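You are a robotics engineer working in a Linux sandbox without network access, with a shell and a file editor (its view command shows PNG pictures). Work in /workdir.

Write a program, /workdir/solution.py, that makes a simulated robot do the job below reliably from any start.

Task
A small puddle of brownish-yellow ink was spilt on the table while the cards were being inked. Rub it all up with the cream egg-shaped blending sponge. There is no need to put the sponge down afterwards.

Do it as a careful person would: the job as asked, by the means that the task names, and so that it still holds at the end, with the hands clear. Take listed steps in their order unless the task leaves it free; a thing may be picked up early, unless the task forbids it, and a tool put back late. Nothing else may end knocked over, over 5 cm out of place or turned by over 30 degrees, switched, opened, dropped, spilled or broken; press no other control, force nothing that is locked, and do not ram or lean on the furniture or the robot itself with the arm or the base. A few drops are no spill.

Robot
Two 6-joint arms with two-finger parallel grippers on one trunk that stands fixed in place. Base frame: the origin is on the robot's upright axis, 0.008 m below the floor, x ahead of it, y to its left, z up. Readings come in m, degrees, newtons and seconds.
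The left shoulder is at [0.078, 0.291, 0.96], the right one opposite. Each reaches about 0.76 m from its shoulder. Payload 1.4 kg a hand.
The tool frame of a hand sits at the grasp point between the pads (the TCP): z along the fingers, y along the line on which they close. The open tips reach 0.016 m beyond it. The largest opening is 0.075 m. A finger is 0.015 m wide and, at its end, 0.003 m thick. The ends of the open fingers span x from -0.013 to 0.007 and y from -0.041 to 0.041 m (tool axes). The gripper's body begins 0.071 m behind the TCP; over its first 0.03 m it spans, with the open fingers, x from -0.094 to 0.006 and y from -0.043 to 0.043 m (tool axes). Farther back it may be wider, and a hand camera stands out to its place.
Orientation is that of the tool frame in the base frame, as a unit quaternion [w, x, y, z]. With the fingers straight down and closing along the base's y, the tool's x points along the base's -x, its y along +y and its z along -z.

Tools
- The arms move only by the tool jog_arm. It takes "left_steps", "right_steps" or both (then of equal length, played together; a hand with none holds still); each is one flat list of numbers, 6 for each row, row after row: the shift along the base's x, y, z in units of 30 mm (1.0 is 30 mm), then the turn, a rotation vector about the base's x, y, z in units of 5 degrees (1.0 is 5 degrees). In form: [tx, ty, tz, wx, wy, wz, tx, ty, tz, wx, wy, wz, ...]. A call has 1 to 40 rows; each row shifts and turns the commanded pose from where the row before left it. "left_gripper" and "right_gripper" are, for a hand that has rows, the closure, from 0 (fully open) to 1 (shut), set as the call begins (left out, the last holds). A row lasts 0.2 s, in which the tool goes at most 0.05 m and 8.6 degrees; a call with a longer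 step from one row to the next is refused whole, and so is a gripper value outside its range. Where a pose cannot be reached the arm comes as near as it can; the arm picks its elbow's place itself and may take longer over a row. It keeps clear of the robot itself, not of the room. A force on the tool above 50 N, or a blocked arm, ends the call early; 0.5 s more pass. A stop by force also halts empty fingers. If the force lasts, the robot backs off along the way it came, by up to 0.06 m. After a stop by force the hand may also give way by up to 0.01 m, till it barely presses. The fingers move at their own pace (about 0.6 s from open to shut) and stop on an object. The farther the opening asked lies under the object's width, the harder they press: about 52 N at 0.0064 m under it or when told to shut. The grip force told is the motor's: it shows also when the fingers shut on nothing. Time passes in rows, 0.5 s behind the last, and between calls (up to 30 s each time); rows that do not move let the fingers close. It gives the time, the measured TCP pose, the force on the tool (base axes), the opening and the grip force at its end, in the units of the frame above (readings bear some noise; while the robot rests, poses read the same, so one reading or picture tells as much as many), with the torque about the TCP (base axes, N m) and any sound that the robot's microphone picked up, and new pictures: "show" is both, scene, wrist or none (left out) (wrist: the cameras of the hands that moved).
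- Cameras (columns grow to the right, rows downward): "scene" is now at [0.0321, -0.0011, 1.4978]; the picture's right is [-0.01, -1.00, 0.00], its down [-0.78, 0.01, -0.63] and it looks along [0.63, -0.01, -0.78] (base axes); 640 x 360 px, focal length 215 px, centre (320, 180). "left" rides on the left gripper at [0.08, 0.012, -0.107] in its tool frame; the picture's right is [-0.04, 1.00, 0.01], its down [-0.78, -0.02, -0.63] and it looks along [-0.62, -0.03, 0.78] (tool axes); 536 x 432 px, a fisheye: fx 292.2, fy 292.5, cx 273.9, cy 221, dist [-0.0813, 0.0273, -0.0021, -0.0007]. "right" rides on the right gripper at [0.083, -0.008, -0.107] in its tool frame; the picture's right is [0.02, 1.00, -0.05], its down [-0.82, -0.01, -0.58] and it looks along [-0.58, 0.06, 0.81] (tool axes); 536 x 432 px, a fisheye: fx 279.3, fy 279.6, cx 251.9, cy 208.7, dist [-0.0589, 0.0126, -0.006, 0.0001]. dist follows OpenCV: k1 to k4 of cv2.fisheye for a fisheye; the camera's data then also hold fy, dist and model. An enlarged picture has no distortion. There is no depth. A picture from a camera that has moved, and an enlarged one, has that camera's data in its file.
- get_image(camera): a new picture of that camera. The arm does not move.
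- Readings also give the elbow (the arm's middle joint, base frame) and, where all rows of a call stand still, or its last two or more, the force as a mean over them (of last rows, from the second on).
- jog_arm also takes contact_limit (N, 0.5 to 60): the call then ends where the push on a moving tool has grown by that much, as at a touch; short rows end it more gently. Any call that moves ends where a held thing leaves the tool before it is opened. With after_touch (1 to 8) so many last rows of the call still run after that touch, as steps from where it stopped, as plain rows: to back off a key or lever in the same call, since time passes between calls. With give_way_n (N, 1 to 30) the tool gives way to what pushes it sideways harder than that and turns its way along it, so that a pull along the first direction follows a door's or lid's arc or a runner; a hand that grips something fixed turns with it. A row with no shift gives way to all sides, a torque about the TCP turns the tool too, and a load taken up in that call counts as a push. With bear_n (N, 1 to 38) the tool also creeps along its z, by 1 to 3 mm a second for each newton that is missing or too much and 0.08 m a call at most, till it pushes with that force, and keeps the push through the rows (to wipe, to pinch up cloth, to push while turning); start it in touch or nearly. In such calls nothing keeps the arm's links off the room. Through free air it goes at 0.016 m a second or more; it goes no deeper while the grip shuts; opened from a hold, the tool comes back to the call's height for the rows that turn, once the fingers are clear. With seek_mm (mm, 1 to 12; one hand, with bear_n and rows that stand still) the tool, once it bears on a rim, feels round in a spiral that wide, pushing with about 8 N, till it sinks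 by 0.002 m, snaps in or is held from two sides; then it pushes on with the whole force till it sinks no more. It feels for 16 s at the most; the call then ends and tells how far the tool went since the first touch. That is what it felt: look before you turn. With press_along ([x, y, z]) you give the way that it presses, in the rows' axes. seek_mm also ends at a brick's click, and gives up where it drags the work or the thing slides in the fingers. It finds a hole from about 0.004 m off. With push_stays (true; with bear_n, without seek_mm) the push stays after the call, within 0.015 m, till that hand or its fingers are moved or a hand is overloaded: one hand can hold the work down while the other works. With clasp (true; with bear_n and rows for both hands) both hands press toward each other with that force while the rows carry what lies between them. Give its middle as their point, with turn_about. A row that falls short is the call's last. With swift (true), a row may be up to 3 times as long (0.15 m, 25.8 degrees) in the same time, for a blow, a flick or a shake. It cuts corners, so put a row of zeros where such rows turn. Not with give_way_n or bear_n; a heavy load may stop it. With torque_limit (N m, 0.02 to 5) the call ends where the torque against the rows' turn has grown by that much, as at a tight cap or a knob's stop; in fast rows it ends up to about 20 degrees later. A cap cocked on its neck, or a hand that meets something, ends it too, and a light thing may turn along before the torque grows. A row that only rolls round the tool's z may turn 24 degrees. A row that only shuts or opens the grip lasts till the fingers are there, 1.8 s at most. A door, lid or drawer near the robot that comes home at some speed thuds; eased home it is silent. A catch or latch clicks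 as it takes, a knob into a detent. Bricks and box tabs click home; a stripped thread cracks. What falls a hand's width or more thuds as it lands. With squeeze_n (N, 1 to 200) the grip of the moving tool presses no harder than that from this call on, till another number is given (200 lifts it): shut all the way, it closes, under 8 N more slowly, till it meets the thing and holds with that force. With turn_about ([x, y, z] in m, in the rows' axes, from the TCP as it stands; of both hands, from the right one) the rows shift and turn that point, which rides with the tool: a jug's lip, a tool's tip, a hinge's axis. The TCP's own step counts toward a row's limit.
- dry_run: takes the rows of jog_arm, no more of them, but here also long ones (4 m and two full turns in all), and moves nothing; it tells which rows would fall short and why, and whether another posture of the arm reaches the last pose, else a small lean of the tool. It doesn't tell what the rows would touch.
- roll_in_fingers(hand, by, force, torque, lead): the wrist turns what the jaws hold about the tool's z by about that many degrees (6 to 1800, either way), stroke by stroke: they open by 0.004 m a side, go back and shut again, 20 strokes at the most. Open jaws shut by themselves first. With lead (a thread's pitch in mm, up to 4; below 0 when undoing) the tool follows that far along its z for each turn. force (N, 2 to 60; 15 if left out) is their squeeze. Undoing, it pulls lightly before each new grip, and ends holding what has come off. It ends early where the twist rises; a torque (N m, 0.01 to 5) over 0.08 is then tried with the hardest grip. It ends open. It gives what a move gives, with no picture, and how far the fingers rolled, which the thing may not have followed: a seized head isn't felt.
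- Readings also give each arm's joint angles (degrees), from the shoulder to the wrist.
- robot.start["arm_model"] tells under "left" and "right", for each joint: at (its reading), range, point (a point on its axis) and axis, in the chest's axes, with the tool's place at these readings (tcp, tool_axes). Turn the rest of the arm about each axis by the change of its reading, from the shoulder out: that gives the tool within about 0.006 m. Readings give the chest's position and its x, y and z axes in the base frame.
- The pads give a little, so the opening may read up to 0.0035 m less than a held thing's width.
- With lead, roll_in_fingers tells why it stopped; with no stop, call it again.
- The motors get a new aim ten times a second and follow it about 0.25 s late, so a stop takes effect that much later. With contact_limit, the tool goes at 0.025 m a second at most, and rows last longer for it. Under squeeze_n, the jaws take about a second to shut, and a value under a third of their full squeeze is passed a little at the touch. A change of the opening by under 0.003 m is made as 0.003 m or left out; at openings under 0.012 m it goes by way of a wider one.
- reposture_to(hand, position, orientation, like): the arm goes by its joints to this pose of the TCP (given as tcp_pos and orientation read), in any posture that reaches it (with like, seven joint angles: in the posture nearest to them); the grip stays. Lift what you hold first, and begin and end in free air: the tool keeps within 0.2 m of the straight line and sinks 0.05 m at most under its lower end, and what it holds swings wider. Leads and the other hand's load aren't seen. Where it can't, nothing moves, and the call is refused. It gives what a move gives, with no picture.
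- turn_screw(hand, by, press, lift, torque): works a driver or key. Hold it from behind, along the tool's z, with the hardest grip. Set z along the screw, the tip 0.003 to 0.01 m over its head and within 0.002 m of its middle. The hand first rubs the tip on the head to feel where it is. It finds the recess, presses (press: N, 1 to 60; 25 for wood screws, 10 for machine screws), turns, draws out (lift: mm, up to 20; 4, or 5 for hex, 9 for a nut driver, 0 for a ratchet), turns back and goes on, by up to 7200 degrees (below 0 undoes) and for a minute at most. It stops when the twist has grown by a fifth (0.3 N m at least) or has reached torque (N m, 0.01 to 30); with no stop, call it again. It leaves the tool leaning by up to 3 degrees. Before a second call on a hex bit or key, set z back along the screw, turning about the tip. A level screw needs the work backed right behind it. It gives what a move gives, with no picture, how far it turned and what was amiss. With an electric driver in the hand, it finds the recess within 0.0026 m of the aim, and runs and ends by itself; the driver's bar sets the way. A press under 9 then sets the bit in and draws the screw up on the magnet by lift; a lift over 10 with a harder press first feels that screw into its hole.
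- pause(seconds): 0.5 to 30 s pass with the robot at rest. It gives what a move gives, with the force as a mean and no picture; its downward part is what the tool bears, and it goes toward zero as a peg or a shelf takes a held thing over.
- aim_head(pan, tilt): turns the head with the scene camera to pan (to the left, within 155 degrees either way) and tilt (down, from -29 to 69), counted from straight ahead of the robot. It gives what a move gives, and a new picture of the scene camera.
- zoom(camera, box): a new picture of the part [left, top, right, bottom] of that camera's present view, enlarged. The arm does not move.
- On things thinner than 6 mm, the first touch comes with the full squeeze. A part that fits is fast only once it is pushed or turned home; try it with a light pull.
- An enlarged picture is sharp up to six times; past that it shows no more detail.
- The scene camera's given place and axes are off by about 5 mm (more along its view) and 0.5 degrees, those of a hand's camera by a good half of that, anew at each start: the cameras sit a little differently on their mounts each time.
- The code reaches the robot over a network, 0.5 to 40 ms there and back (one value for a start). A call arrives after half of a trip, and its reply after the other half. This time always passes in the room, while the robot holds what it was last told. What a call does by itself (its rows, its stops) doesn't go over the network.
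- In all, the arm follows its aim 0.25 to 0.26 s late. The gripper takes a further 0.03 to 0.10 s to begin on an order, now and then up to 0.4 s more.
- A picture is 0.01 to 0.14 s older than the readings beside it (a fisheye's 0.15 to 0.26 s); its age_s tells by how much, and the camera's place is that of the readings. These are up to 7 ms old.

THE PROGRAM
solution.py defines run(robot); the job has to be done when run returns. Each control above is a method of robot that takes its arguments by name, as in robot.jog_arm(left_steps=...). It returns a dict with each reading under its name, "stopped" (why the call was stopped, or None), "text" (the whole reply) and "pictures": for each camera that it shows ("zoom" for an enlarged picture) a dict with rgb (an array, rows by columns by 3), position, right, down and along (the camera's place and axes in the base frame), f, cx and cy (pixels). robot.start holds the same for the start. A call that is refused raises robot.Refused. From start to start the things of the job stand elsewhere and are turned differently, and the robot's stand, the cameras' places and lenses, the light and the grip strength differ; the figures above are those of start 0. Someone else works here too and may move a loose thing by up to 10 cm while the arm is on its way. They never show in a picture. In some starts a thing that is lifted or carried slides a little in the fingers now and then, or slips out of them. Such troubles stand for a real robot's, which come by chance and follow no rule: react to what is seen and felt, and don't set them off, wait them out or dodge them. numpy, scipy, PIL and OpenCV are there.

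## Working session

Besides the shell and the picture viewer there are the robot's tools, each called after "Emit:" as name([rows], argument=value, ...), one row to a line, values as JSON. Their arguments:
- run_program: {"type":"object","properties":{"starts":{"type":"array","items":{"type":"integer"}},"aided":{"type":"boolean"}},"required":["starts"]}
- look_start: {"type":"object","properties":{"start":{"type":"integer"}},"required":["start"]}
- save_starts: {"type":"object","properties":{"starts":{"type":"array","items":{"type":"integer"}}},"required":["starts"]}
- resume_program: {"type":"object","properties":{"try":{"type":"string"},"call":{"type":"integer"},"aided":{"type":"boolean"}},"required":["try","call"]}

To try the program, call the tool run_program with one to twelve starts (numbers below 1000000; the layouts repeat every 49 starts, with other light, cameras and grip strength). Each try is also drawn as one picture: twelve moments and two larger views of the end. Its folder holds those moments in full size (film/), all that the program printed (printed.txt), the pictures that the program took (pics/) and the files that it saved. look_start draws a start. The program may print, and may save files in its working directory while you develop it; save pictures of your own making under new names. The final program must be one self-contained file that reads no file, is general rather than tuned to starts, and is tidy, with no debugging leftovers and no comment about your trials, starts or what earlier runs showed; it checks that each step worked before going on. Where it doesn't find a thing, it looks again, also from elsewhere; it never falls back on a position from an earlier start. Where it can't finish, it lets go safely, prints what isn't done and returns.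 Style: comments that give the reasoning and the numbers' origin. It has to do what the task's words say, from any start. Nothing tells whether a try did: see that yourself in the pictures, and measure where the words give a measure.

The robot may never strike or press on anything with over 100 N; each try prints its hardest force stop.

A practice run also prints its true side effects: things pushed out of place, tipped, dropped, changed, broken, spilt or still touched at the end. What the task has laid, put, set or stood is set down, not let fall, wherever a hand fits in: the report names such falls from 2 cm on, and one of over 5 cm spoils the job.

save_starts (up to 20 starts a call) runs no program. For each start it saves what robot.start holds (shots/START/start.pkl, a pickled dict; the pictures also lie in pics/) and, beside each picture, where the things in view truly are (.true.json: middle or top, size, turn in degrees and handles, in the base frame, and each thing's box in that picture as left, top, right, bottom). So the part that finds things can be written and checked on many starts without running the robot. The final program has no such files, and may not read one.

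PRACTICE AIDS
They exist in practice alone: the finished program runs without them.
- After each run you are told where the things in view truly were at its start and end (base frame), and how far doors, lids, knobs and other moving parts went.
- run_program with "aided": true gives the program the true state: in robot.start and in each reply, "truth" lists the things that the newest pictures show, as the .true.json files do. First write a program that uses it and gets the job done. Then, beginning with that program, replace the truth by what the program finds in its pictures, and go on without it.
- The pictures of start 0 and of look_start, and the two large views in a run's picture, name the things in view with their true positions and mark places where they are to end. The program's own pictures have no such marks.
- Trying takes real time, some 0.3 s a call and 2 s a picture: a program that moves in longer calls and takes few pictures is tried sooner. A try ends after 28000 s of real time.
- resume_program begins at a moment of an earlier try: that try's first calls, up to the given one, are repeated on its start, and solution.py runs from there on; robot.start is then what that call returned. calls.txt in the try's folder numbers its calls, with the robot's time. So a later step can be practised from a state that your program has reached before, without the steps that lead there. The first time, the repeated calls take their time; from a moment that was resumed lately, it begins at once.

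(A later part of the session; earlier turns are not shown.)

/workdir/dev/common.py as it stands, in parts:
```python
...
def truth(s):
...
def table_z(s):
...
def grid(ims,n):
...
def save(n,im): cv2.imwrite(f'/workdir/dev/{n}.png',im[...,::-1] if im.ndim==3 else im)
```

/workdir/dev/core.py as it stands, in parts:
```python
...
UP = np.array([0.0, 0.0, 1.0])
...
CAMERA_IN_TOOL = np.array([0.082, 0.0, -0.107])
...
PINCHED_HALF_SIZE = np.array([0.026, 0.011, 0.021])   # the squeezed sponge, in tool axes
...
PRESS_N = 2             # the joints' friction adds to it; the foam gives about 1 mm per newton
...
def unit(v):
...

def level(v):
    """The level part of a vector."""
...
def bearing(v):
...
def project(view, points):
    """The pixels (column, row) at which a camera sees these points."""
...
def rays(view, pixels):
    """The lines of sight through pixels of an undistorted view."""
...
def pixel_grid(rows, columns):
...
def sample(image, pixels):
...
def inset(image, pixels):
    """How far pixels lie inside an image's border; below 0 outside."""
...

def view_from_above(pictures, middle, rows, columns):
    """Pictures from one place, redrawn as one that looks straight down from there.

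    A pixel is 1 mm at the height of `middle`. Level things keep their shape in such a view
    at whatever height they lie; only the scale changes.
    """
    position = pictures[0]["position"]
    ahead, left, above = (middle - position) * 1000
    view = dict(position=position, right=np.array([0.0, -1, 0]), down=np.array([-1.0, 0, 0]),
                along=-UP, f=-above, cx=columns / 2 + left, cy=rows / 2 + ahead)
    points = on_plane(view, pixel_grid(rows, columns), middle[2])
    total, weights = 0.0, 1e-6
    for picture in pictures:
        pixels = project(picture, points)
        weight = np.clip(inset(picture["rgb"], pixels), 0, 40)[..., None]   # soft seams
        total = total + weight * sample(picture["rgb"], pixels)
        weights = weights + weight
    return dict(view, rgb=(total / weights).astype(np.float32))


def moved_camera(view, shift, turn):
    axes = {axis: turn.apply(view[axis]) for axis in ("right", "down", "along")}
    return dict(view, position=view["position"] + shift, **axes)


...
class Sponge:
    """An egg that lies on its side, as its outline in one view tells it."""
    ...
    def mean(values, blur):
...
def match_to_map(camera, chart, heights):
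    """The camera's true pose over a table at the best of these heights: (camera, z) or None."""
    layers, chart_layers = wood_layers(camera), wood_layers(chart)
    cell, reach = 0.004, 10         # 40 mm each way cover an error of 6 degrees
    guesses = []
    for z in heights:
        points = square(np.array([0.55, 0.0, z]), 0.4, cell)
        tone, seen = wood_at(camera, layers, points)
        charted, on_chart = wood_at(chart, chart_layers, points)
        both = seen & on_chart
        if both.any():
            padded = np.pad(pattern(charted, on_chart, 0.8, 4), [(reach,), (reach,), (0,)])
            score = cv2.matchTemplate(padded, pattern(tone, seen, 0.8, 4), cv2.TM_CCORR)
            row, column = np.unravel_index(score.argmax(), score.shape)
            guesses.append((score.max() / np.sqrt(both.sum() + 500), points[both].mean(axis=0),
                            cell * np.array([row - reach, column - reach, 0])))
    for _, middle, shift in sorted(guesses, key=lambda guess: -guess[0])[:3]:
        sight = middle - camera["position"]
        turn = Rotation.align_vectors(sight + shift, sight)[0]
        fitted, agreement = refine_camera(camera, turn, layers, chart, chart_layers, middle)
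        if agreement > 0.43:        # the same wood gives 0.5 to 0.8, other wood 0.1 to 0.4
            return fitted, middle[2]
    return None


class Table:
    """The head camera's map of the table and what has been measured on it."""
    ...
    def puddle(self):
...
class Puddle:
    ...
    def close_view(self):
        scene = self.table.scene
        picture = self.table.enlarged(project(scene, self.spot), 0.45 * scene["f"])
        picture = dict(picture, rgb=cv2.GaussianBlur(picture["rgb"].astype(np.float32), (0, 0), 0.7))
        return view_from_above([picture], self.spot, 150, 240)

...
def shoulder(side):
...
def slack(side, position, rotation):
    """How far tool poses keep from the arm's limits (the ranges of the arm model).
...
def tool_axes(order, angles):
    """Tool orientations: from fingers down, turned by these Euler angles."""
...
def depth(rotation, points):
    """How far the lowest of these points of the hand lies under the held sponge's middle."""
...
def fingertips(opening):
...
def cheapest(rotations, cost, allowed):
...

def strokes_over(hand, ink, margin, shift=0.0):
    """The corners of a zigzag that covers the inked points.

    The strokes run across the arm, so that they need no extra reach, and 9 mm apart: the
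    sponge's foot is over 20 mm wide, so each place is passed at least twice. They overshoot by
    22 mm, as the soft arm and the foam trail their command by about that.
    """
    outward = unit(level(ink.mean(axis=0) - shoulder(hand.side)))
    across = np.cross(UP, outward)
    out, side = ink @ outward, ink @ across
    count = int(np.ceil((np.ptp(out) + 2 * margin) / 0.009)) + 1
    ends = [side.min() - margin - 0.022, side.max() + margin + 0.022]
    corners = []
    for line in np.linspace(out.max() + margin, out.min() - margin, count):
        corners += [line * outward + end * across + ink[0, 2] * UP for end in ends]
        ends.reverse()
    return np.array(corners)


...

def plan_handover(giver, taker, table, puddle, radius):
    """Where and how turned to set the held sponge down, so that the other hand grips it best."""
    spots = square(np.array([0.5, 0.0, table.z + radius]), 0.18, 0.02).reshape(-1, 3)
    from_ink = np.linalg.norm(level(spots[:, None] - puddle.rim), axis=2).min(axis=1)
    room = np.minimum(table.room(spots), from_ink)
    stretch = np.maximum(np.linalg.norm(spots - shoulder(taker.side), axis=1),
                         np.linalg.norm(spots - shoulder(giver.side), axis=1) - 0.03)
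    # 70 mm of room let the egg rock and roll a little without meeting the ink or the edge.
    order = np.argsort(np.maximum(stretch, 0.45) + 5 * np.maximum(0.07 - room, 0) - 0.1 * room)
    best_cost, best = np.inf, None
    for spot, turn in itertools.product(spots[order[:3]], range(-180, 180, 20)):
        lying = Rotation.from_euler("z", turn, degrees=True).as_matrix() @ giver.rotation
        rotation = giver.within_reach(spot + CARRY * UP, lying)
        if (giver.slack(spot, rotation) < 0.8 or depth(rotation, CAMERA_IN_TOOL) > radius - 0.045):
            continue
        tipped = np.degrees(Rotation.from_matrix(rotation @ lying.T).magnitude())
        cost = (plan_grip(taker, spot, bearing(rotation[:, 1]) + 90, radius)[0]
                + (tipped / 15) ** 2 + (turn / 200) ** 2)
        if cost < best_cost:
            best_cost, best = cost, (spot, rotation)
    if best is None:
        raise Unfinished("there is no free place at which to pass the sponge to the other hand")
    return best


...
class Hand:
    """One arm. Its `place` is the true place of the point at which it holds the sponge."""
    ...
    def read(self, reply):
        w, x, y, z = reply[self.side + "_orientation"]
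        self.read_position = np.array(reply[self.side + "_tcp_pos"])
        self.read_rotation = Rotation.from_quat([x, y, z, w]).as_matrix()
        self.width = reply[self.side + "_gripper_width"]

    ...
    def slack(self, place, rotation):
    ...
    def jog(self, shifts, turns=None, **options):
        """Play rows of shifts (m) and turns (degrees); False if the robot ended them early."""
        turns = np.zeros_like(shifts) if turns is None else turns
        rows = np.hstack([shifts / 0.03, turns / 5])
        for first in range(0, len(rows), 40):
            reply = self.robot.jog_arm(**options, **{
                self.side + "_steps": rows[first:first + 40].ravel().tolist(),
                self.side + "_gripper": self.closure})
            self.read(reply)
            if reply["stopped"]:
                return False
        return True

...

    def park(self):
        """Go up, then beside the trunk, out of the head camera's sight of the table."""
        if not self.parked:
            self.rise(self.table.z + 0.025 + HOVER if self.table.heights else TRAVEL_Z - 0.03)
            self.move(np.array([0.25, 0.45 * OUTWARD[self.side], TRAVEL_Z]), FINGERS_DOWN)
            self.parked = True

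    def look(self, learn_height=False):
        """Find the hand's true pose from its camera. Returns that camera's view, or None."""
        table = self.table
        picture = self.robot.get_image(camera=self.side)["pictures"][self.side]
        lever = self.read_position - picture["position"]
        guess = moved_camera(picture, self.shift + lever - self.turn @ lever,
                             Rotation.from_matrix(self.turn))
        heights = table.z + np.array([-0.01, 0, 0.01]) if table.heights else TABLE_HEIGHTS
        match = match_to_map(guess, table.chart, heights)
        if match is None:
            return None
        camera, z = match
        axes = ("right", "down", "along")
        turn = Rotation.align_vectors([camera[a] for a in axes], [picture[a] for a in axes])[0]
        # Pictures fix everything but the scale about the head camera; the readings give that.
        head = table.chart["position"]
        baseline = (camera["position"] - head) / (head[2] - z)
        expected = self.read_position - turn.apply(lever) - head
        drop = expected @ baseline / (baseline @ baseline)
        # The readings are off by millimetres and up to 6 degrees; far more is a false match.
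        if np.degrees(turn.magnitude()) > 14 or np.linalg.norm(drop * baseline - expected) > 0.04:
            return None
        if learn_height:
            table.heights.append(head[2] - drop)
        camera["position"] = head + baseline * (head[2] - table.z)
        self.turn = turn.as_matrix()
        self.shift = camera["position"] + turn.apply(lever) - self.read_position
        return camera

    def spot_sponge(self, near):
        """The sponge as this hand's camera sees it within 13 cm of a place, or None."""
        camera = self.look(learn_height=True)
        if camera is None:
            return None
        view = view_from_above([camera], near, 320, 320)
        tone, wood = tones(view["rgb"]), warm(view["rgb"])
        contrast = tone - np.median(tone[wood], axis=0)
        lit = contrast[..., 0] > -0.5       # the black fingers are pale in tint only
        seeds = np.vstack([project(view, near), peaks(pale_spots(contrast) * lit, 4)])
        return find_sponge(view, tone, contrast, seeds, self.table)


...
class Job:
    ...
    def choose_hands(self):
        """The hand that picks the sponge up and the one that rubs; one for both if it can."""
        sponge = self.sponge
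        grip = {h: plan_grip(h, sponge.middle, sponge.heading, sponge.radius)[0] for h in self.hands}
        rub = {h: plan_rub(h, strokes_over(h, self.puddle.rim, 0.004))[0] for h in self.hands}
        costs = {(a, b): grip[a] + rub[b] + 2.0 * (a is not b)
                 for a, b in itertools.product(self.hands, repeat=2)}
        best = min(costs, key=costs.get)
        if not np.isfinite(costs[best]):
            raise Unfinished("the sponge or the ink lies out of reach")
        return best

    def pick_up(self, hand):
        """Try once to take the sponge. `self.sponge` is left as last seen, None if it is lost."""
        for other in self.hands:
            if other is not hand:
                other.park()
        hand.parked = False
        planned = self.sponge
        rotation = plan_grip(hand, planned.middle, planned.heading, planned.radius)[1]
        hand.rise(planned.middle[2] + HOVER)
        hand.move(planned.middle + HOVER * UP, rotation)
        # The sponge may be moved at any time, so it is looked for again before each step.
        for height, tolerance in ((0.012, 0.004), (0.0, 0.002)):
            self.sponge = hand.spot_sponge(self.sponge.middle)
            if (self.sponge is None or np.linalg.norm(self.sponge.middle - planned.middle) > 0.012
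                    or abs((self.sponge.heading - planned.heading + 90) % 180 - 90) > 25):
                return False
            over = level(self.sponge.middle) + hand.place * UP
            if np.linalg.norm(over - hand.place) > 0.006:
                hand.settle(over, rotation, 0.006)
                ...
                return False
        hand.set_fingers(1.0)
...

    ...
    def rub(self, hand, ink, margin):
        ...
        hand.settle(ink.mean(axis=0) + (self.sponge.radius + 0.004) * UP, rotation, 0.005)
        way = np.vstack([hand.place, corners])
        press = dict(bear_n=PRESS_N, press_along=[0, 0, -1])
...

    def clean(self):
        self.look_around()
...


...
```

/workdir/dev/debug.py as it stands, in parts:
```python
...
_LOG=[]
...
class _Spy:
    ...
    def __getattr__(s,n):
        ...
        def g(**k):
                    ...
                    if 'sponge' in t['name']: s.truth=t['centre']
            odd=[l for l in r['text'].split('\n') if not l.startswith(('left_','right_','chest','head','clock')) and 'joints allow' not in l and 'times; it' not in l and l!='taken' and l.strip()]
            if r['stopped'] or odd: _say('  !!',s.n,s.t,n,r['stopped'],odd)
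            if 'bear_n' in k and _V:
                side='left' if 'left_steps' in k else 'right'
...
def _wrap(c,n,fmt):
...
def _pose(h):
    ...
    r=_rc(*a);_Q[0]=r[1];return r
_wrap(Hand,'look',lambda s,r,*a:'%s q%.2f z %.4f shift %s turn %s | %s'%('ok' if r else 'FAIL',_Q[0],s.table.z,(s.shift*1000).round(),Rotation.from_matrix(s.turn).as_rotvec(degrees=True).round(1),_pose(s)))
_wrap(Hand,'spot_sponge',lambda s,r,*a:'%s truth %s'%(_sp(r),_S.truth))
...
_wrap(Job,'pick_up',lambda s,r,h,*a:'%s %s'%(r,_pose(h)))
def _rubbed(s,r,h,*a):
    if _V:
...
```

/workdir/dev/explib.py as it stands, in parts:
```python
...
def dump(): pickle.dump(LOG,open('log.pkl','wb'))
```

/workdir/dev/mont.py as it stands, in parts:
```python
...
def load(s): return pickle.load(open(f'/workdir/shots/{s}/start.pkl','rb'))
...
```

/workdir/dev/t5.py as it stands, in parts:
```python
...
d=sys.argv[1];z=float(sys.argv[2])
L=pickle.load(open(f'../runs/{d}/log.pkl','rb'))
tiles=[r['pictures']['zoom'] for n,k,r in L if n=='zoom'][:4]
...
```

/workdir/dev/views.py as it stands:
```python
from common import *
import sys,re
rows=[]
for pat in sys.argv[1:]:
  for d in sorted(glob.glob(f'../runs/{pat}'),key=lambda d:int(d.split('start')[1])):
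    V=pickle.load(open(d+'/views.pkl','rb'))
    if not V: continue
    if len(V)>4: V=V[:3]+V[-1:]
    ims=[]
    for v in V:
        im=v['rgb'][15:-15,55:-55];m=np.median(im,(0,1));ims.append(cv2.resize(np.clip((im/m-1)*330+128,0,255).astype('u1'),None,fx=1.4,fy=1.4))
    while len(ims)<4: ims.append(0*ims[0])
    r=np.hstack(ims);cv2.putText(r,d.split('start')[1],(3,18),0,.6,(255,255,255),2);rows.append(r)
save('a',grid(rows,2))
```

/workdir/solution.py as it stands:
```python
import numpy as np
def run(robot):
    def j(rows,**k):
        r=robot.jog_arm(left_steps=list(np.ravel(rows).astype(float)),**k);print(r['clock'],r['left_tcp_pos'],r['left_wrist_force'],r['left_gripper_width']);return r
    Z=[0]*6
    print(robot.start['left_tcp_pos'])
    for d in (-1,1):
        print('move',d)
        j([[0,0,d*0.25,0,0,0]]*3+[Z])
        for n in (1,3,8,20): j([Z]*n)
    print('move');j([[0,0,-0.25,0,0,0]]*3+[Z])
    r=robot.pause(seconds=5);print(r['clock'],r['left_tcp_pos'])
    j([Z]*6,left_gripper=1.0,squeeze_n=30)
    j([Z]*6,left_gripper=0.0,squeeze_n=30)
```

View /workdir/dev/a.png

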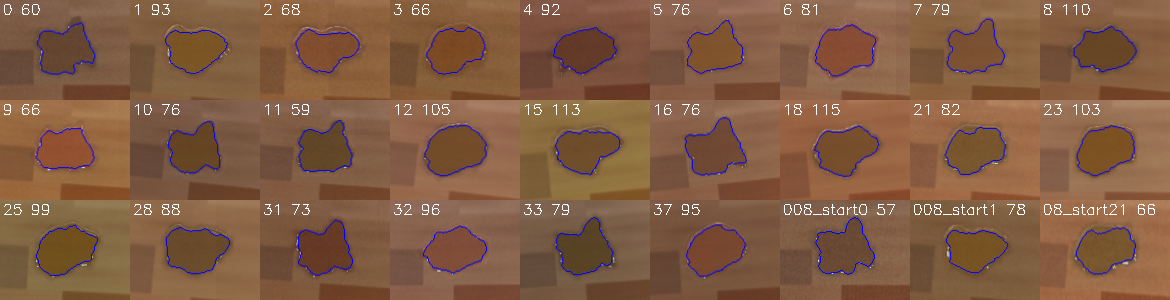

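```bash
cd /workdir/dev; grep -h "out of reach" -r ../runs/*/printed.txt ../runs/*/dbg.txt | head -3; python - <<'E'
s=open('core.py').read()
a=s.index("def strokes_over");b=s.index("def plan_handover")
s=s[:a]+'''def strokes_over(hand, ink, margin):
    """The turning points of a zigzag that covers the inked points, from far to near.

    The strokes run across the arm, so that they need no extra reach, and 8 mm apart: the
    sponge's foot is over 20 mm wide, so each place is passed at least twice.
    """
    outward = unit(level(ink.mean(axis=0) - shoulder(hand.side)))
    across = np.cross(UP, outward)
    out, side = ink @ outward, ink @ across
    lines = np.arange(out.max(), out.min() - margin - 0.008, -0.008)
    lines = np.concatenate([lines[:1], lines])
    ends = np.resize([side.min() - margin, side.max() + margin], len(lines))
    return np.outer(lines, outward) + np.outer(ends, across) + ink[0, 2] * UP


def plan_rub(hand, corners):
    """The cost and the orientation for rubbing along a zigzag.

    Best is the one in which most foam stands out under the fingertips.
    """
    lean, roll = (a.ravel() for a in np.meshgrid(np.arange(0, 66, 3), np.arange(-105, 106, 15)))
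    swing = np.full(lean.shape, bearing(corners.mean(axis=0) - shoulder(hand.side)))
    rotations = tool_axes("ZYZ", np.column_stack([swing, -lean, roll]))
    foam = np.linalg.norm(rotations[:, 2] * PINCHED_HALF_SIZE, axis=1)
    standing_out = np.minimum(foam - depth(rotations, fingertips(0.008)), 0.013)
    cost = (0.013 - standing_out) / 0.002 + (lean / 35) ** 2 + (roll / 120) ** 2
    reach = np.min([hand.slack(corner + 0.02 * UP, rotations) for corner in corners], axis=0)
    return cheapest(rotations, cost, (reach >= 0.8) & (depth(rotations, CAMERA_IN_TOOL) < -0.04))


'''+s[b:]
s=s.replace('''            if reply["stopped"]:
                return False''','''            if reply["stopped"] or "out of reach" in reply["text"]:
                return False''')
s=s.replace('''    def park(self):''','''    def bear(self, shifts):
        """Play rows while pressing on the table; False if they failed or the sponge was lost."""
        return self.jog(shifts, bear_n=PRESS_N, press_along=[0, 0, -1]) and self.holding

    def drag(self, goal, give):
        """Drag the sponge over the table at 30 mm a second, till the readings show it at the goal.

        The soft arm takes up about `give` of the command before the sponge follows.
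        """
        course = unit(level(goal - self.place))
        for _ in range(3):
            shift = level(goal - self.place) + give * course
            count = 1 + int(np.linalg.norm(shift) / 0.006)
            if not self.bear(np.tile(shift / count, (count, 1))):
                return False
            if (goal - self.place) @ course < 0.005:
                break
            give = 0.003
        return True

    def park(self):''')
s=s.replace('''        """Find the hand's true pose from its camera. Returns that camera's view, or None."""''','''        """Find the hand's true pose from its camera, and return that camera's view.

        If the picture does not fit the map, the last correction of the readings is kept.
        """''')
s=s.replace('''        if match is None:
            return None
        camera, z''','''        if match is None:
            return guess
        camera, z''').replace('''> 0.04:
            return None
        if learn''','''> 0.04:
            return guess
        if learn''')
s=s.replace('''        camera = self.look(learn_height=True)
        if camera is None:
            return None
        view = view_from_above([camera], near, 320, 320)''','''        view = view_from_above([self.look(learn_height=True)], near, 320, 320)''')
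a=s.index("        way = np.vstack([hand.place, corners])");b=s.index("    def clean(self)")
s=s[:a]+'''        # The sponge trails the command by about 18 mm, so a turn takes up twice that.
        return (hand.holding and hand.bear(np.zeros((8, 3))) and hand.drag(corners[0], 0.0)
                and all(hand.drag(corner, 0.036) for corner in corners[1:]))

'''+s[b:]
s=s.replace("self.puddle.rim, 0.004","self.puddle.rim, 0.008")
s=s.replace("for height, tolerance in ((0.012, 0.004), (0.0, 0.002)):","for height, tolerance in ((0.014, 0.005), (0.002, 0.003)):")
open('core.py','w').write(s)
d=open('debug.py').read()
d=d.replace("l!='taken'","l.strip()!='taken'").replace("0.004))[0]","0.008))[0]").replace("'ok' if r else 'FAIL'","'ok' if _Q[0]>.43 else 'FAIL'")
d=d.replace("            if 'bear_n' in k and _V:","            if 0:")
d=d.replace("def _rubbed","_wrap(Hand,'drag',lambda s,r,g,*a:'%s miss %s %s F %s'%(r,((s.place-g)*1000).round()[:2],_pose(s),_LOG[-1][2][s.side+'_wrist_force']))\ndef _rubbed")
open('debug.py','w').write(d)
E
cat > mk.sh <<'E'
cd /workdir; cat dev/core.py dev/debug.py > solution.py; echo "_V=${1:-0}" >> solution.py; python -m pyflakes dev/core.py 2>/dev/null
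E
sh mk.sh 1; python t4.py
```

```text
0 [-1.  1.  1.] dyaw 11 r 19.0/19.0 ink 60 7 [49. 13.] grip 0.0 0.0 rub ['0.2/9', '3.5/39']
1 [-1.  9.  1.] dyaw 13 r 21.5/21.9 ink 93 3 [54.  9.] grip 6.8 0.1 rub ['1.6/30', '5.0/42']
2 [-12.   4.   1.] dyaw 9 r 21.6/21.9 ink 68 11 [57.  0.] grip inf 0.6 rub ['4.1/36', '4.1/36']
3 [-7.  5.  1.] dyaw -8 r 20.7/20.9 ink 66 10 [67. 10.] grip inf 1.5 rub ['5.5/45', 'inf/0']
4 [-1.  1.  1.] dyaw 4 r 19.7/20.0 ink 92 9 [55. 16.] grip 0.6 1.3 rub ['0.9/18', '5.9/48']
5 [-2.  2.  1.] dyaw -3 r 19.1/19.0 ink 76 8 [50.  9.] grip 0.3 0.1 rub ['0.6/6', '1.7/33']
6 [-6.  4.  1.] dyaw 7 r 20.6/20.9 ink 81 6 [53.  5.] grip inf 1.5 rub ['1.4/27', '3.2/30']
7 [-5.  5. -0.] dyaw -5 r 18.8/20.0 ink 79 18 [50.  4.] grip 1.0 0.2 rub ['1.0/12', '1.6/30']
8 [-6.  2.  0.] dyaw -2 r 19.0/20.0 ink 110 3 [52.  5.] grip inf 0.2 rub ['1.0/12', '1.7/33']
9 [-6. -4.  1.] dyaw -6 r 18.9/19.0 ink 66 4 [53.  6.] grip 0.9 0.3 rub ['1.2/24', '1.9/36']
10 [-4. -1.  1.] dyaw 3 r 18.8/19.0 ink 76 4 [51.  8.] grip 1.4 0.3 rub ['0.7/15', '1.9/36']
11 [-3.  2. -0.] dyaw 10 r 18.9/20.0 ink 59 5 [52.  3.] grip 1.6 0.3 rub ['1.2/24', '1.7/33']
12 [5. 5. 0.] dyaw 1 r 20.9/21.8 ink 105 2 [59. 10.] grip 2.5 1.3 rub ['1.9/36', '5.9/48']
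15 [3. 1. 1.] dyaw 1 r 21.5/21.9 ink 113 4 [57. 12.] grip 1.8 0.1 rub ['1.7/33', '6.4/51']
16 [9. 0. 1.] dyaw -5 r 18.7/19.0 ink 76 3 [58. 14.] grip inf 1.6 rub ['1.4/27', '6.4/51']
18 [-1.  5.  1.] dyaw -7 r 21.1/20.9 ink 115 5 [53. 21.] grip 6.3 1.9 rub ['0.8/9', '7.4/57']
21 [2. 3. 0.] dyaw 13 r 20.9/21.8 ink 82 6 [69.  9.] grip 2.1 2.2 rub ['6.4/51', 'inf/0']
23 [10.  2.  0.] dyaw -3 r 20.8/21.8 ink 103 24 [58.  9.] grip inf 1.8 rub ['1.7/33', '5.5/45']
25 [ 6. -8.  1.] dyaw 16 r 20.8/20.9 ink 99 5 [61.  7.] grip inf 2.3 rub ['3.6/33', '5.9/48']
28 [ 5. -7. -0.] dyaw -7 r 21.6/22.8 ink 88 3 [56.  2.] grip 5.4 0.0 rub ['3.2/30', '4.1/36']
31 [ 2. -4.  0.] dyaw -2 r 18.2/19.0 ink 73 5 [49.  6.] grip 0.0 0.0 rub ['0.6/6', '1.6/30']
32 [-7. -3.  0.] dyaw -7 r 19.1/20.0 ink 96 5 [55. 14.] grip 3.4 1.8 rub ['1.0/12', '5.5/45']
33 [ 2. -6.  1.] dyaw -4 r 18.9/19.0 ink 79 3 [56. 15.] grip inf 0.8 rub ['1.0/12', '5.9/48']
37 [-7. -1.  0.] dyaw 5 r 21.2/21.8 ink 95 6 [55. 12.] grip 1.6 1.0 rub ['1.2/24', '5.0/42']
```

Emit:
run_program(starts=[21,25,16,2], aided=true)

```text
start 21: the program ran to its end; ended at 200 s after 75 calls; force stops 0; side effects: none; picture: runs/010_start21/film.png
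truly, at the start (base frame, m): egg-shaped blending sponge middle [0.545, -0.053, 0.934]
truly, at the end (base frame, m): egg-shaped blending sponge middle [0.545, -0.053, 0.934]
Not done: the sponge could not be picked up

start 25: the program ran to its end; ended at 117 s after 74 calls; force stops 0; side effects: none; picture: runs/010_start25/film.png
truly, at the start (base frame, m): egg-shaped blending sponge middle [0.662, -0.163, 0.923]; hello stamp middle [0.621, -0.623, 0.916], turned -65.0 degrees
truly, at the end (base frame, m): egg-shaped blending sponge middle [0.662, -0.163, 0.923]; white twine middle [0.874, -0.263, 0.906]; blue thread bobbin middle [0.921, -0.181, 0.906], turned -131.0 degrees; foam-taped card layer middle [0.834, -0.379, 0.905], turned -96.0 degrees; clear piercing ruler middle [0.835, -0.389, 0.907], turned -167.0 degrees; pink thread bobbin middle [0.947, -0.188, 0.906], turned -78.0 degrees; small square card middle [0.928, -0.058, 0.905], turned -118.0 degrees; grey thread bobbin middle [0.97, -0.177, 0.906], turned -125.0 degrees; brown craft sheet middle [0.96, 0.03, 0.904], turned -92.0 degrees; white word cut-out middle [1.023, -0.186, 0.905], turned -109.0 degrees; grey sewing machine cut-out middle [1.035, -0.275, 0.905], turned -96.0 degrees; thanks stamp middle [0.735, -0.559, 0.916], turned -98.0 degrees; black word cut-out middle [1.042, -0.115, 0.905], turned -93.0 degrees; tweezers arm middle [0.986, -0.421, 0.91], turned to 2.6 degrees (shut 3.0, open 0.0); grey checked swatch middle [1.071, -0.185, 0.905], turned -62.0 degrees; clear table mat middle [1.029, 0.01, 0.903], turned -92.0 degrees
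truly, parts that move: tweezers arm turns from 3 (shut) to 0 (open) degrees: 2.6 at the start, 2.6 to 2.6 on the way, 2.6 at the end
Not done: the sponge could not be picked up

start 16: the program ran to its end; ended at 176 s after 114 calls; force stops 0; side effects: none; picture: runs/010_start16/film.png
truly, at the start (base frame, m): egg-shaped blending sponge middle [0.641, -0.092, 0.835]; hello stamp middle [0.671, -0.493, 0.829], turned -119.0 degrees
truly, at the end (base frame, m): egg-shaped blending sponge middle [0.641, -0.092, 0.835]; foam-taped card layer middle [0.836, -0.236, 0.819], turned -87.0 degrees; clear piercing ruler middle [0.839, -0.244, 0.821], turned -158.0 degrees; blue thread bobbin middle [0.886, -0.046, 0.82], turned -121.0 degrees; pink thread bobbin middle [0.91, -0.049, 0.82], turned -68.0 degrees; white twine middle [0.914, -0.122, 0.819]; small square card middle [0.874, 0.065, 0.819], turned -109.0 degrees; grey thread bobbin middle [0.929, -0.035, 0.82], turned -116.0 degrees; thanks stamp middle [0.775, -0.401, 0.829], turned -40.0 degrees; white word cut-out middle [0.977, -0.036, 0.819], turned -99.0 degrees; brown craft sheet middle [0.89, 0.148, 0.818], turned -83.0 degrees; black word cut-out middle [0.984, 0.031, 0.819], turned -83.0 degrees; grey checked swatch middle [1.02, -0.028, 0.819], turned -53.0 degrees; clear table mat middle [0.955, 0.14, 0.818], turned -83.0 degrees; grey sewing machine cut-out middle [1.046, -0.122, 0.819], turned -39.0 degrees; pink striped swatch middle [1.032, 0.009, 0.82], turned -106.0 degrees
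truly, parts that move: tweezers arm turns from 3 (shut) to 0 (open) degrees: 2.6 at the start, 2.6 to 2.6 on the way, 2.6 at the end
Not done: the sponge could not be picked up

start 2: the program ran to its end; ended at 237 s after 115 calls; force stops 0; side effects: none; picture: runs/010_start2/film.png
truly, at the start (base frame, m): egg-shaped blending sponge middle [0.521, -0.183, 0.958]
truly, at the end (base frame, m): egg-shaped blending sponge middle [0.544, -0.161, 0.958]
```

```bash
cd /workdir/runs; for s in 21 25 16; do sed -n 5,12p 010_start$s/dbg.txt | cut -c1-200; echo; done; head -45 010_start2/dbg.txt | cut -c1-200
```

```text
#14 23.0 choose_hands ['left', 'left', 2.1, 2.2, 6.4, inf]
#17 31.0 look ok q0.70 z 0.9175 shift [ 1.  4. -6.] turn [1.8 0.5 0.4] | left place [ 0.552 -0.041  0.997] h 79.3 tip 61.4 lean 44 roll -33 span 0.504 w 0.0751
#17 31.0 spot_sponge [ 0.545 -0.049  0.938] h-93 r0.0209 sl1.17 rg0.029 truth [0.545, -0.053, 0.934]
#20 34.5 look ok q0.54 z 0.9186 shift [ 1.  4. -4.] turn [1.7 0.5 0.5] | left place [ 0.543 -0.051  0.957] h 38.6 tip 24.2 lean 40 roll -31 span 0.506 w 0.0751
#20 34.5 spot_sponge [ 0.545 -0.051  0.935] h-136 r0.0165 sl1.44 rg0.055 truth [0.545, -0.053, 0.934]
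#20 34.5 pick_up False left place [ 0.543 -0.051  0.957] h 38.6 tip 24.2 lean 40 roll -31 span 0.506 w 0.0751
#20 34.5 choose_hands ['right', 'left', 7.5, 0.9, 5.9, inf]
#25 49.7 look ok q0.54 z 0.9177 shift [2. 8. 5.] turn [ 0.4 -1.7 -0.6] | right place [ 0.539 -0.056  1.001] h 83.4 tip 70.7 lean 33 roll 18 span 0.500 w 0.0751

#14 22.6 choose_hands ['right', 'left', inf, 2.1, 3.2, 5.9]
#17 30.5 look ok q0.70 z 0.9082 shift [-0. -5.  0.] turn [-0.3  1.8 -0.9] | right place [ 0.664 -0.165  0.989] h 80.4 tip 64.0 lean 45 roll 21 span 0.506 w 0.0750
#17 30.5 spot_sponge [ 0.659 -0.172  0.929] h-21 r0.0205 sl1.07 rg0.016 truth [0.662, -0.163, 0.923]
#17 30.5 pick_up False right place [ 0.664 -0.165  0.989] h 80.4 tip 64.0 lean 45 roll 21 span 0.506 w 0.0750
#17 30.5 choose_hands ['right', 'left', inf, 1.9, 3.2, 5.9]
#19 33.8 look ok q0.72 z 0.9087 shift [ 1. -6.  1.] turn [ 0.1  1.6 -1.1] | right place [ 0.662 -0.175  0.977] h 68.4 tip 54.3 lean 45 roll -20 span 0.501 w 0.0750
#19 33.8 spot_sponge None truth [0.662, -0.163, 0.923]
#19 33.8 pick_up False right place [ 0.662 -0.175  0.977] h 68.4 tip 54.3 lean 45 roll -20 span 0.501 w 0.0750

#14 20.1 choose_hands ['right', 'left', inf, 1.1, 1.2, 5.0]
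#17 28.7 look ok q0.72 z 0.8259 shift [-6. -6. -7.] turn [-2.8  5.3  4. ] | right place [ 0.631 -0.095  0.901] h 75.5 tip 63.8 lean 31 roll 8 span 0.509 w 0.0750
#17 28.7 spot_sponge [ 0.642 -0.092  0.845] h-145 r0.0189 sl1.22 rg0.027 truth [0.641, -0.092, 0.835]
#21 33.0 look ok q0.64 z 0.8269 shift [-4. -6. -6.] turn [-2.7  5.2  4.1] | right place [ 0.644 -0.092  0.857] h 30.4 tip 19.0 lean 32 roll 6 span 0.503 w 0.0750
#21 33.0 spot_sponge [ 0.637 -0.094  0.843] h-69 r0.0163 sl1.14 rg0.068 truth [0.641, -0.092, 0.835]
#21 33.0 pick_up False right place [ 0.644 -0.092  0.857] h 30.4 tip 19.0 lean 32 roll 6 span 0.503 w 0.0750
#21 33.0 choose_hands ['right', 'left', inf, 4.4, 1.2, 5.5]
#25 38.7 look ok q0.69 z 0.8270 shift [-4. -2. -5.] turn [-2.   3.4  3.2] | right place [ 0.639 -0.088  0.911] h 84.5 tip 69.3 lean 45 roll 45 span 0.504 w 0.0750

#7 5.3 sponge [ 0.561 -0.199  0.899] h-65 r0.0241 sl1.37 rg0.039 truth [0.521, -0.183, 0.958]
#8 5.3 puddle [0.63  0.003 0.875]
#10 10.7 look ok q0.75 z 0.9344 shift [-6.  3. -4.] turn [ 1.6  1.  -2. ] | left place [0.453 0.205 1.057] h 123.0 tip 103.9 lean 17 roll -60 span 0.476 w 0.0749
#12 15.7 look ok q0.73 z 0.9319 shift [-6.  1. -3.] turn [-1.9  1.   3.2] | right place [ 0.453 -0.2    1.063] h 131.4 tip 112.1 lean 18 roll 60 span 0.478 w 0.0749
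#12 15.7 choose_hands ['right', 'right', inf, 0.6, 4.1, 4.1]
#15 26.2 look ok q0.70 z 0.9305 shift [-10.   3.  -7.] turn [-2.   1.7  3.5] | right place [ 0.509 -0.178  1.011] h 80.9 tip 64.0 lean 18 roll -70 span 0.496 w 0.0749
#15 26.2 spot_sponge [ 0.514 -0.18   0.953] h-69 r0.0220 sl1.34 rg0.037 truth [0.521, -0.183, 0.958]
#17 28.6 look ok q0.65 z 0.9302 shift [-8.  2. -7.] turn [-1.6  1.5  3.5] | right place [ 0.516 -0.18   0.967] h 37.0 tip 23.2 lean 14 roll -71 span 0.494 w 0.0749
#17 28.6 spot_sponge [ 0.514 -0.179  0.952] h-67 r0.0220 sl1.33 rg0.030 truth [0.521, -0.183, 0.958]
#19 34.7 set_fingers right place [ 0.516 -0.181  0.949] h 19.0 tip 9.5 lean 13 roll -71 span 0.499 w 0.0105
#23 38.7 pick_up True right place [ 0.516 -0.181  0.966] h 35.3 tip 25.5 lean 14 roll -71 span 0.499 w 0.0105
#25 42.7 look ok q0.71 z 0.9302 shift [ -6.   1. -14.] turn [-3.1  0.6  2.7] | right place [ 0.58  -0.001  0.959] h 28.5 tip 17.3 lean 35 roll -89 span 0.482 w 0.0105
#29 49.6 drag True miss [3. 4.] right place [ 0.619 -0.014  0.943] h 12.3 tip 0.9 lean 41 roll -87 span 0.482 w 0.0105 F [-6.2, -0.4, 2.7]
#30 53.8 drag True miss [9. 3.] right place [0.59  0.045 0.943] h 12.6 tip 1.4 lean 43 roll -95 span 0.469 w 0.0105 F [8.3, 1.5, 5.2]
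#32 58.8 drag True miss [ -3. -10.] right place [ 0.606 -0.032  0.941] h 10.4 tip -1.2 lean 43 roll -86 span 0.457 w 0.0109 F [-10.9, -0.6, 0.8]
#33 63.2 drag True miss [3. 5.] right place [0.57  0.038 0.942] h 11.6 tip 0.3 lean 44 roll -95 span 0.447 w 0.0109 F [1.6, -1.7, 5.0]
#34 67.5 drag True miss [-5.  2.] right place [ 0.591 -0.028  0.941] h 10.3 tip -1.4 lean 45 roll -86 span 0.439 w 0.0105 F [2.1, 4.2, 4.5]
#36 73.0 drag True miss [-1.  2.] right place [0.552 0.027 0.942] h 11.4 tip -0.0 lean 45 roll -97 span 0.421 w 0.0105 F [3.5, -4.2, 5.9]
#38 78.9 drag True miss [-8. -2.] right place [ 0.573 -0.04   0.939] h 9.0 tip -2.8 lean 45 roll -85 span 0.423 w 0.0105 F [-8.2, 1.6, 4.1]
#41 85.2 drag True miss [-3.  7.] right place [0.537 0.024 0.942] h 11.6 tip 0.2 lean 45 roll -97 span 0.411 w 0.0105 F [5.2, 0.0, 4.3]
#43 90.8 drag True miss [-5. -3.] right place [ 0.563 -0.049  0.939] h 8.8 tip -3.0 lean 45 roll -84 span 0.411 w 0.0105 F [-8.7, 1.4, 4.6]
#44 90.8 look ok q0.64 z 0.9302 shift [ -9.   7. -10.] turn [-2.4 -0.1  2.9] | right place [ 0.56  -0.044  0.942] h 12.3 tip 0.4 lean 46 roll -84 span 0.411 w 0.0105
#43 90.8 rub True right place [ 0.563 -0.049  0.939] h 8.8 tip -3.0 lean 45 roll -84 span 0.411 w 0.0105 truth [0.563, -0.047, 0.951]
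#50 100.9 inspect (0, (True,))
#52 105.7 look ok q0.70 z 0.9302 shift [ -6.   1. -13.] turn [-2.9  0.4  2.6] | right place [ 0.579 -0.001  0.96 ] h 29.5 tip 18.7 lean 35 roll -89 span 0.484 w 0.0105
#56 112.7 drag True miss [4. 3.] right place [ 0.619 -0.015  0.943] h 12.7 tip 1.4 lean 41 roll -87 span 0.484 w 0.0105 F [-2.7, 0.7, 2.9]
#57 116.8 drag True miss [5. 7.] right place [0.586 0.048 0.943] h 13.2 tip 1.9 lean 43 roll -95 span 0.470 w 0.0109 F [9.2, 2.4, 5.3]
#58 121.2 drag True miss [-7. -1.] right place [ 0.603 -0.022  0.941] h 11.3 tip -0.4 lean 44 roll -86 span 0.456 w 0.0109 F [4.9, 6.0, 5.0]
#60 126.2 drag True miss [-0.  1.] right place [0.567 0.034 0.943] h 12.3 tip 1.0 lean 44 roll -96 span 0.442 w 0.0105 F [3.9, -2.1, 5.2]
#62 131.7 drag True miss [-5. -4.] right place [ 0.59  -0.034  0.94 ] h 9.9 tip -1.7 lean 44 roll -85 span 0.441 w 0.0105 F [-8.3, 1.3, 4.8]
#64 137.0 drag True miss [ 5. -3.] right place [0.558 0.023 0.943] h 12.4 tip 1.0 lean 44 roll -96 span 0.429 w 0.0105 F [5.2, -2.7, 6.3]
#66 142.3 drag True miss [-7. -5.] right place [ 0.575 -0.043  0.94 ] h 9.8 tip -1.9 lean 44 roll -85 span 0.424 w 0.0109 F [-9.5, 1.4, 4.0]
#67 146.5 drag True miss [ 6. -2.] right place [0.545 0.015 0.942] h 12.0 tip 0.7 lean 44 roll -94 span 0.418 w 0.0105 F [2.1, -1.5, 5.1]
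#68 150.4 drag True miss [-5.  1.] right place [ 0.563 -0.045  0.941] h 10.5 tip -1.2 lean 45 roll -85 span 0.411 w 0.0105 F [2.9, 5.6, 4.2]
#69 150.4 look ok q0.63 z 0.9302 shift [ -9.   7. -11.] turn [-2.4 -0.   2.9] | right place [ 0.56  -0.04   0.943] h 12.5 tip 0.8 lean 45 roll -85 span 0.411 w 0.0105
#68 150.4 rub True right place [ 0.563 -0.045  0.941] h 10.5 tip -1.2 lean 45 roll -85 span 0.411 w 0.0105 truth [0.564, -0.043, 0.951]
#75 160.3 inspect (0, (True,))
#77 165.1 look ok q0.70 z 0.9302 shift [ -7.   2. -14.] turn [-3.   0.5  2.7] | right place [ 0.578 -0.001  0.959] h 28.9 tip 18.2 lean 35 roll -89 span 0.484 w 0.0105
#81 172.1 drag True miss [2. 5.] right place [ 0.618 -0.013  0.942] h 11.5 tip 0.1 lean 41 roll -87 span 0.484 w 0.0105 F [-7.5, -1.3, 3.0]
#82 176.1 drag True miss [9. 4.] right place [0.59  0.046 0.943] h 13.0 tip 1.7 lean 42 roll -95 span 0.472 w 0.0109 F [7.3, 2.0, 4.5]
#83 180.2 drag True miss [-7. -2.] right place [ 0.602 -0.024  0.942] h 11.4 tip -0.2 lean 43 roll -86 span 0.456 w 0.0109 F [7.6, 4.8, 5.2]
#84 184.4 drag True miss [ 2. -1.] right place [0.569 0.032 0.942] h 12.2 tip 0.8 lean 44 roll -95 span 0.443 w 0.0109 F [5.1, -0.3, 6.1]
#85 188.5 drag True miss [-7.  2.] right place [ 0.589 -0.028  0.941] h 10.5 tip -1.1 lean 45 roll -86 span 0.438 w 0.0105 F [-0.1, 3.2, 3.3]
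#87 194.0 drag True miss [-3.  5.] right place [0.55  0.031 0.942] h 11.8 tip 0.4 lean 45 roll -97 span 0.424 w 0.0105 F [3.8, -2.4, 4.9]
#89 199.9 drag True miss [-4. -6.] right place [ 0.577 -0.044  0.94 ] h 9.4 tip -2.4 lean 44 roll -85 span 0.426 w 0.0105 F [-5.5, 1.4, 4.2]
```

```bash
cd /workdir/dev; cat > pp.py <<'E'
from common import *
import sys
ims=[]
for a in sys.argv[1:]:
    d,ns=a.split(':');L=pickle.load(open(f'../runs/{d}/log.pkl','rb'))
    for n in ns.split(','):
        im=list(L[int(n)-1][2]['pictures'].values())[0]['rgb'];im=cv2.resize(im,(335,270),interpolation=cv2.INTER_AREA);cv2.putText(im,d[9:]+':'+n,(2,260),0,.6,(0,255,0),2);ims.append(im)
save('a',grid(ims,4))
E
python pp.py 010_start21:17,20 010_start25:17,19 010_start16:17,21 010_start2:25,44; cp a.png b.png; python views.py '010*'
```

```text
(no output)
```

View /workdir/dev/b.png

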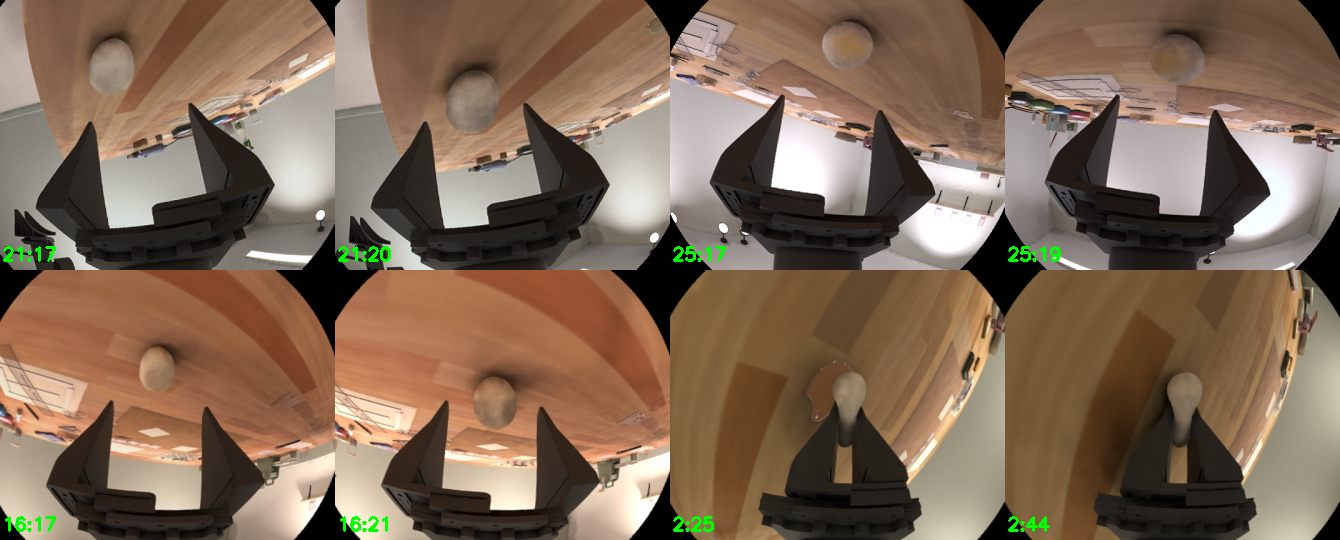

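View /workdir/dev/a.png

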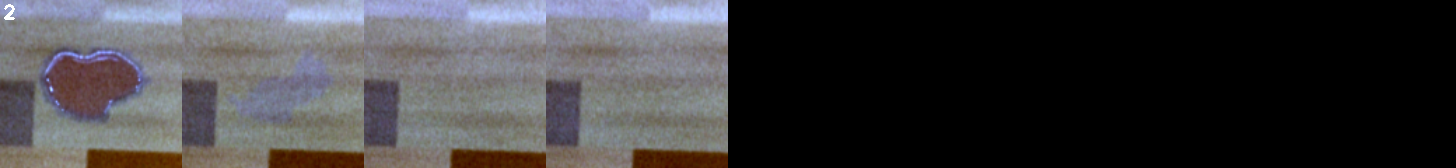

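```bash
cd /workdir/dev; python - <<'E'
s=open('core.py').read()
a=s.index("def view_from_above");b=s.index("def moved_camera")
s=s[:a]+'''def redrawn(pictures, rows, columns, **lens):
    """Pictures taken from one place, joined into one undistorted view from there."""
    view = dict(lens, position=pictures[0]["position"])
    points = view["position"] + rays(view, pixel_grid(rows, columns))
    total, weights = 0.0, 1e-6
    for picture in pictures:
        pixels = project(picture, points)
        weight = np.clip(inset(picture["rgb"], pixels), 0, 40)[..., None]   # soft seams
        total = total + weight * sample(picture["rgb"], pixels)
        weights = weights + weight
    return dict(view, rgb=(total / weights).astype(np.float32))


def view_from_above(pictures, middle, rows, columns):
    """A view that looks straight down, with 1 mm to a pixel at the height of `middle`.

    Level things keep their shape in it at whatever height they lie; only the scale changes.
    """
    ahead, left, above = (middle - pictures[0]["position"]) * 1000
    return redrawn(pictures, rows, columns, along=-UP, right=np.array([0.0, -1.0, 0.0]),
                   down=np.array([-1.0, 0.0, 0.0]), f=-above,
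                   cx=columns / 2 + left, cy=rows / 2 + ahead)


def view_towards(picture, middle, size):
    """A view that looks straight at a point, with 1 mm to a pixel there."""
    sight = middle - picture["position"]
    right = unit(np.cross(picture["down"], sight))
    return redrawn([picture], size, size, along=unit(sight), right=right,
                   down=np.cross(unit(sight), right), f=1000 * np.linalg.norm(sight),
                   cx=size / 2, cy=size / 2)


def softened(picture):
    """The picture with its grain averaged out, for views that have fewer pixels."""
    return dict(picture, rgb=cv2.GaussianBlur(picture["rgb"].astype(np.float32), (0, 0), 0.7))


'''+s[b:]
s=s.replace("view = view_from_above([self.look(learn_height=True)], near, 320, 320)","view = view_towards(softened(self.look(learn_height=True)), near, 300)")
s=s.replace('''        picture = dict(picture, rgb=cv2.GaussianBlur(picture["rgb"].astype(np.float32), (0, 0), 0.7))
        return view_from_above([picture], self.spot, 150, 240)''','''        return view_from_above([softened(picture)], self.spot, 150, 240)''')
open('core.py','w').write(s)
E
cat > t9.py <<'E'
# offline test of spot_sponge on all open-hand pictures of aided runs
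from common import *
import core as C,sys,os
np.set_printoptions(precision=0,suppress=True)
S=pickle.load(open('spots.pkl','rb')) if os.path.exists('spots.pkl') else {}
for pat in sys.argv[1:]:
 for d in sorted(glob.glob(f'../runs/{pat}')):
    s=int(d.split('start')[1]);z=table_z(s)
    L=pickle.load(open(f'{d}/log.pkl','rb'));chart=C.view_from_above([r['pictures']['zoom'] for n,k,r in L if n=='zoom'][:4],np.array([0.56,-0.02,0.875]),680,880)
    c=0
    for i,(n,k,r) in enumerate(L,1):
        if n=='get_image' and i>14 and r[k['camera']+'_gripper_width']>.07 and c<7:
            t=[t for t in r['truth'] if 'sponge' in t['name']]
            if not t: continue
            p=r['pictures'][k['camera']];m=C.match_to_map(p,chart,[z]);c+=1
            S[d[8:],i]=(m[0] if m else p,t[0],z)
pickle.dump(S,open('spots.pkl','wb'))
ims=[]
fs=C.find_sponge
def f(view,*a):
    global V;V=view;return fs(view,*a)
C.find_sponge=f
init=C.Sponge.__init__
def i2(s,v,o,t): init(s,v,o,t);s.o=o
C.Sponge.__init__=i2
for key,(cam,t,z) in S.items():
    H=C.Hand.__new__(C.Hand);H.table=C.Table(None);H.table.heights=[z];H.look=lambda **k:cam
    sp=H.spot_sponge(np.array(t['centre'])+[0.004,-0.004,0]);c=np.array(t['corners'])[:,:2];ax=np.linalg.svd(c-c.mean(0))[2][0]
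    im=V['rgb'].astype('u1').copy()
    if sp:
        cv2.polylines(im,[sp.o.round().astype('i4')],True,(0,0,255),1)
        print(key,(sp.middle-t['centre'])*1000,'dyaw %.0f r %.1f sl %.2f rg %.3f steep %.2f'%((sp.heading-C.bearing(ax)+90)%180-90,sp.radius*1000,sp.slimness,sp.raggedness,-sp.sight[2]))
    else: print(key,None)
    im=im[100:200,100:200].copy();cv2.putText(im,key[0][9:]+':%d'%key[1],(2,12),0,.4,(255,255,255));ims.append(im)
save('a',grid(ims,12))
E
python t9.py '008_start[01]' '010*'
```

```text
Traceback (most recent call last):
  File "/workdir/dev/t9.py", line 12, in <module>
    if n=='get_image' and i>14 and r[k['camera']+'_gripper_width']>.07 and c<7:
                                   ~^^^^^^^^^^^^^^^^^^^^^^^^^^^^^^
KeyError: 'left_gripper_width'
```

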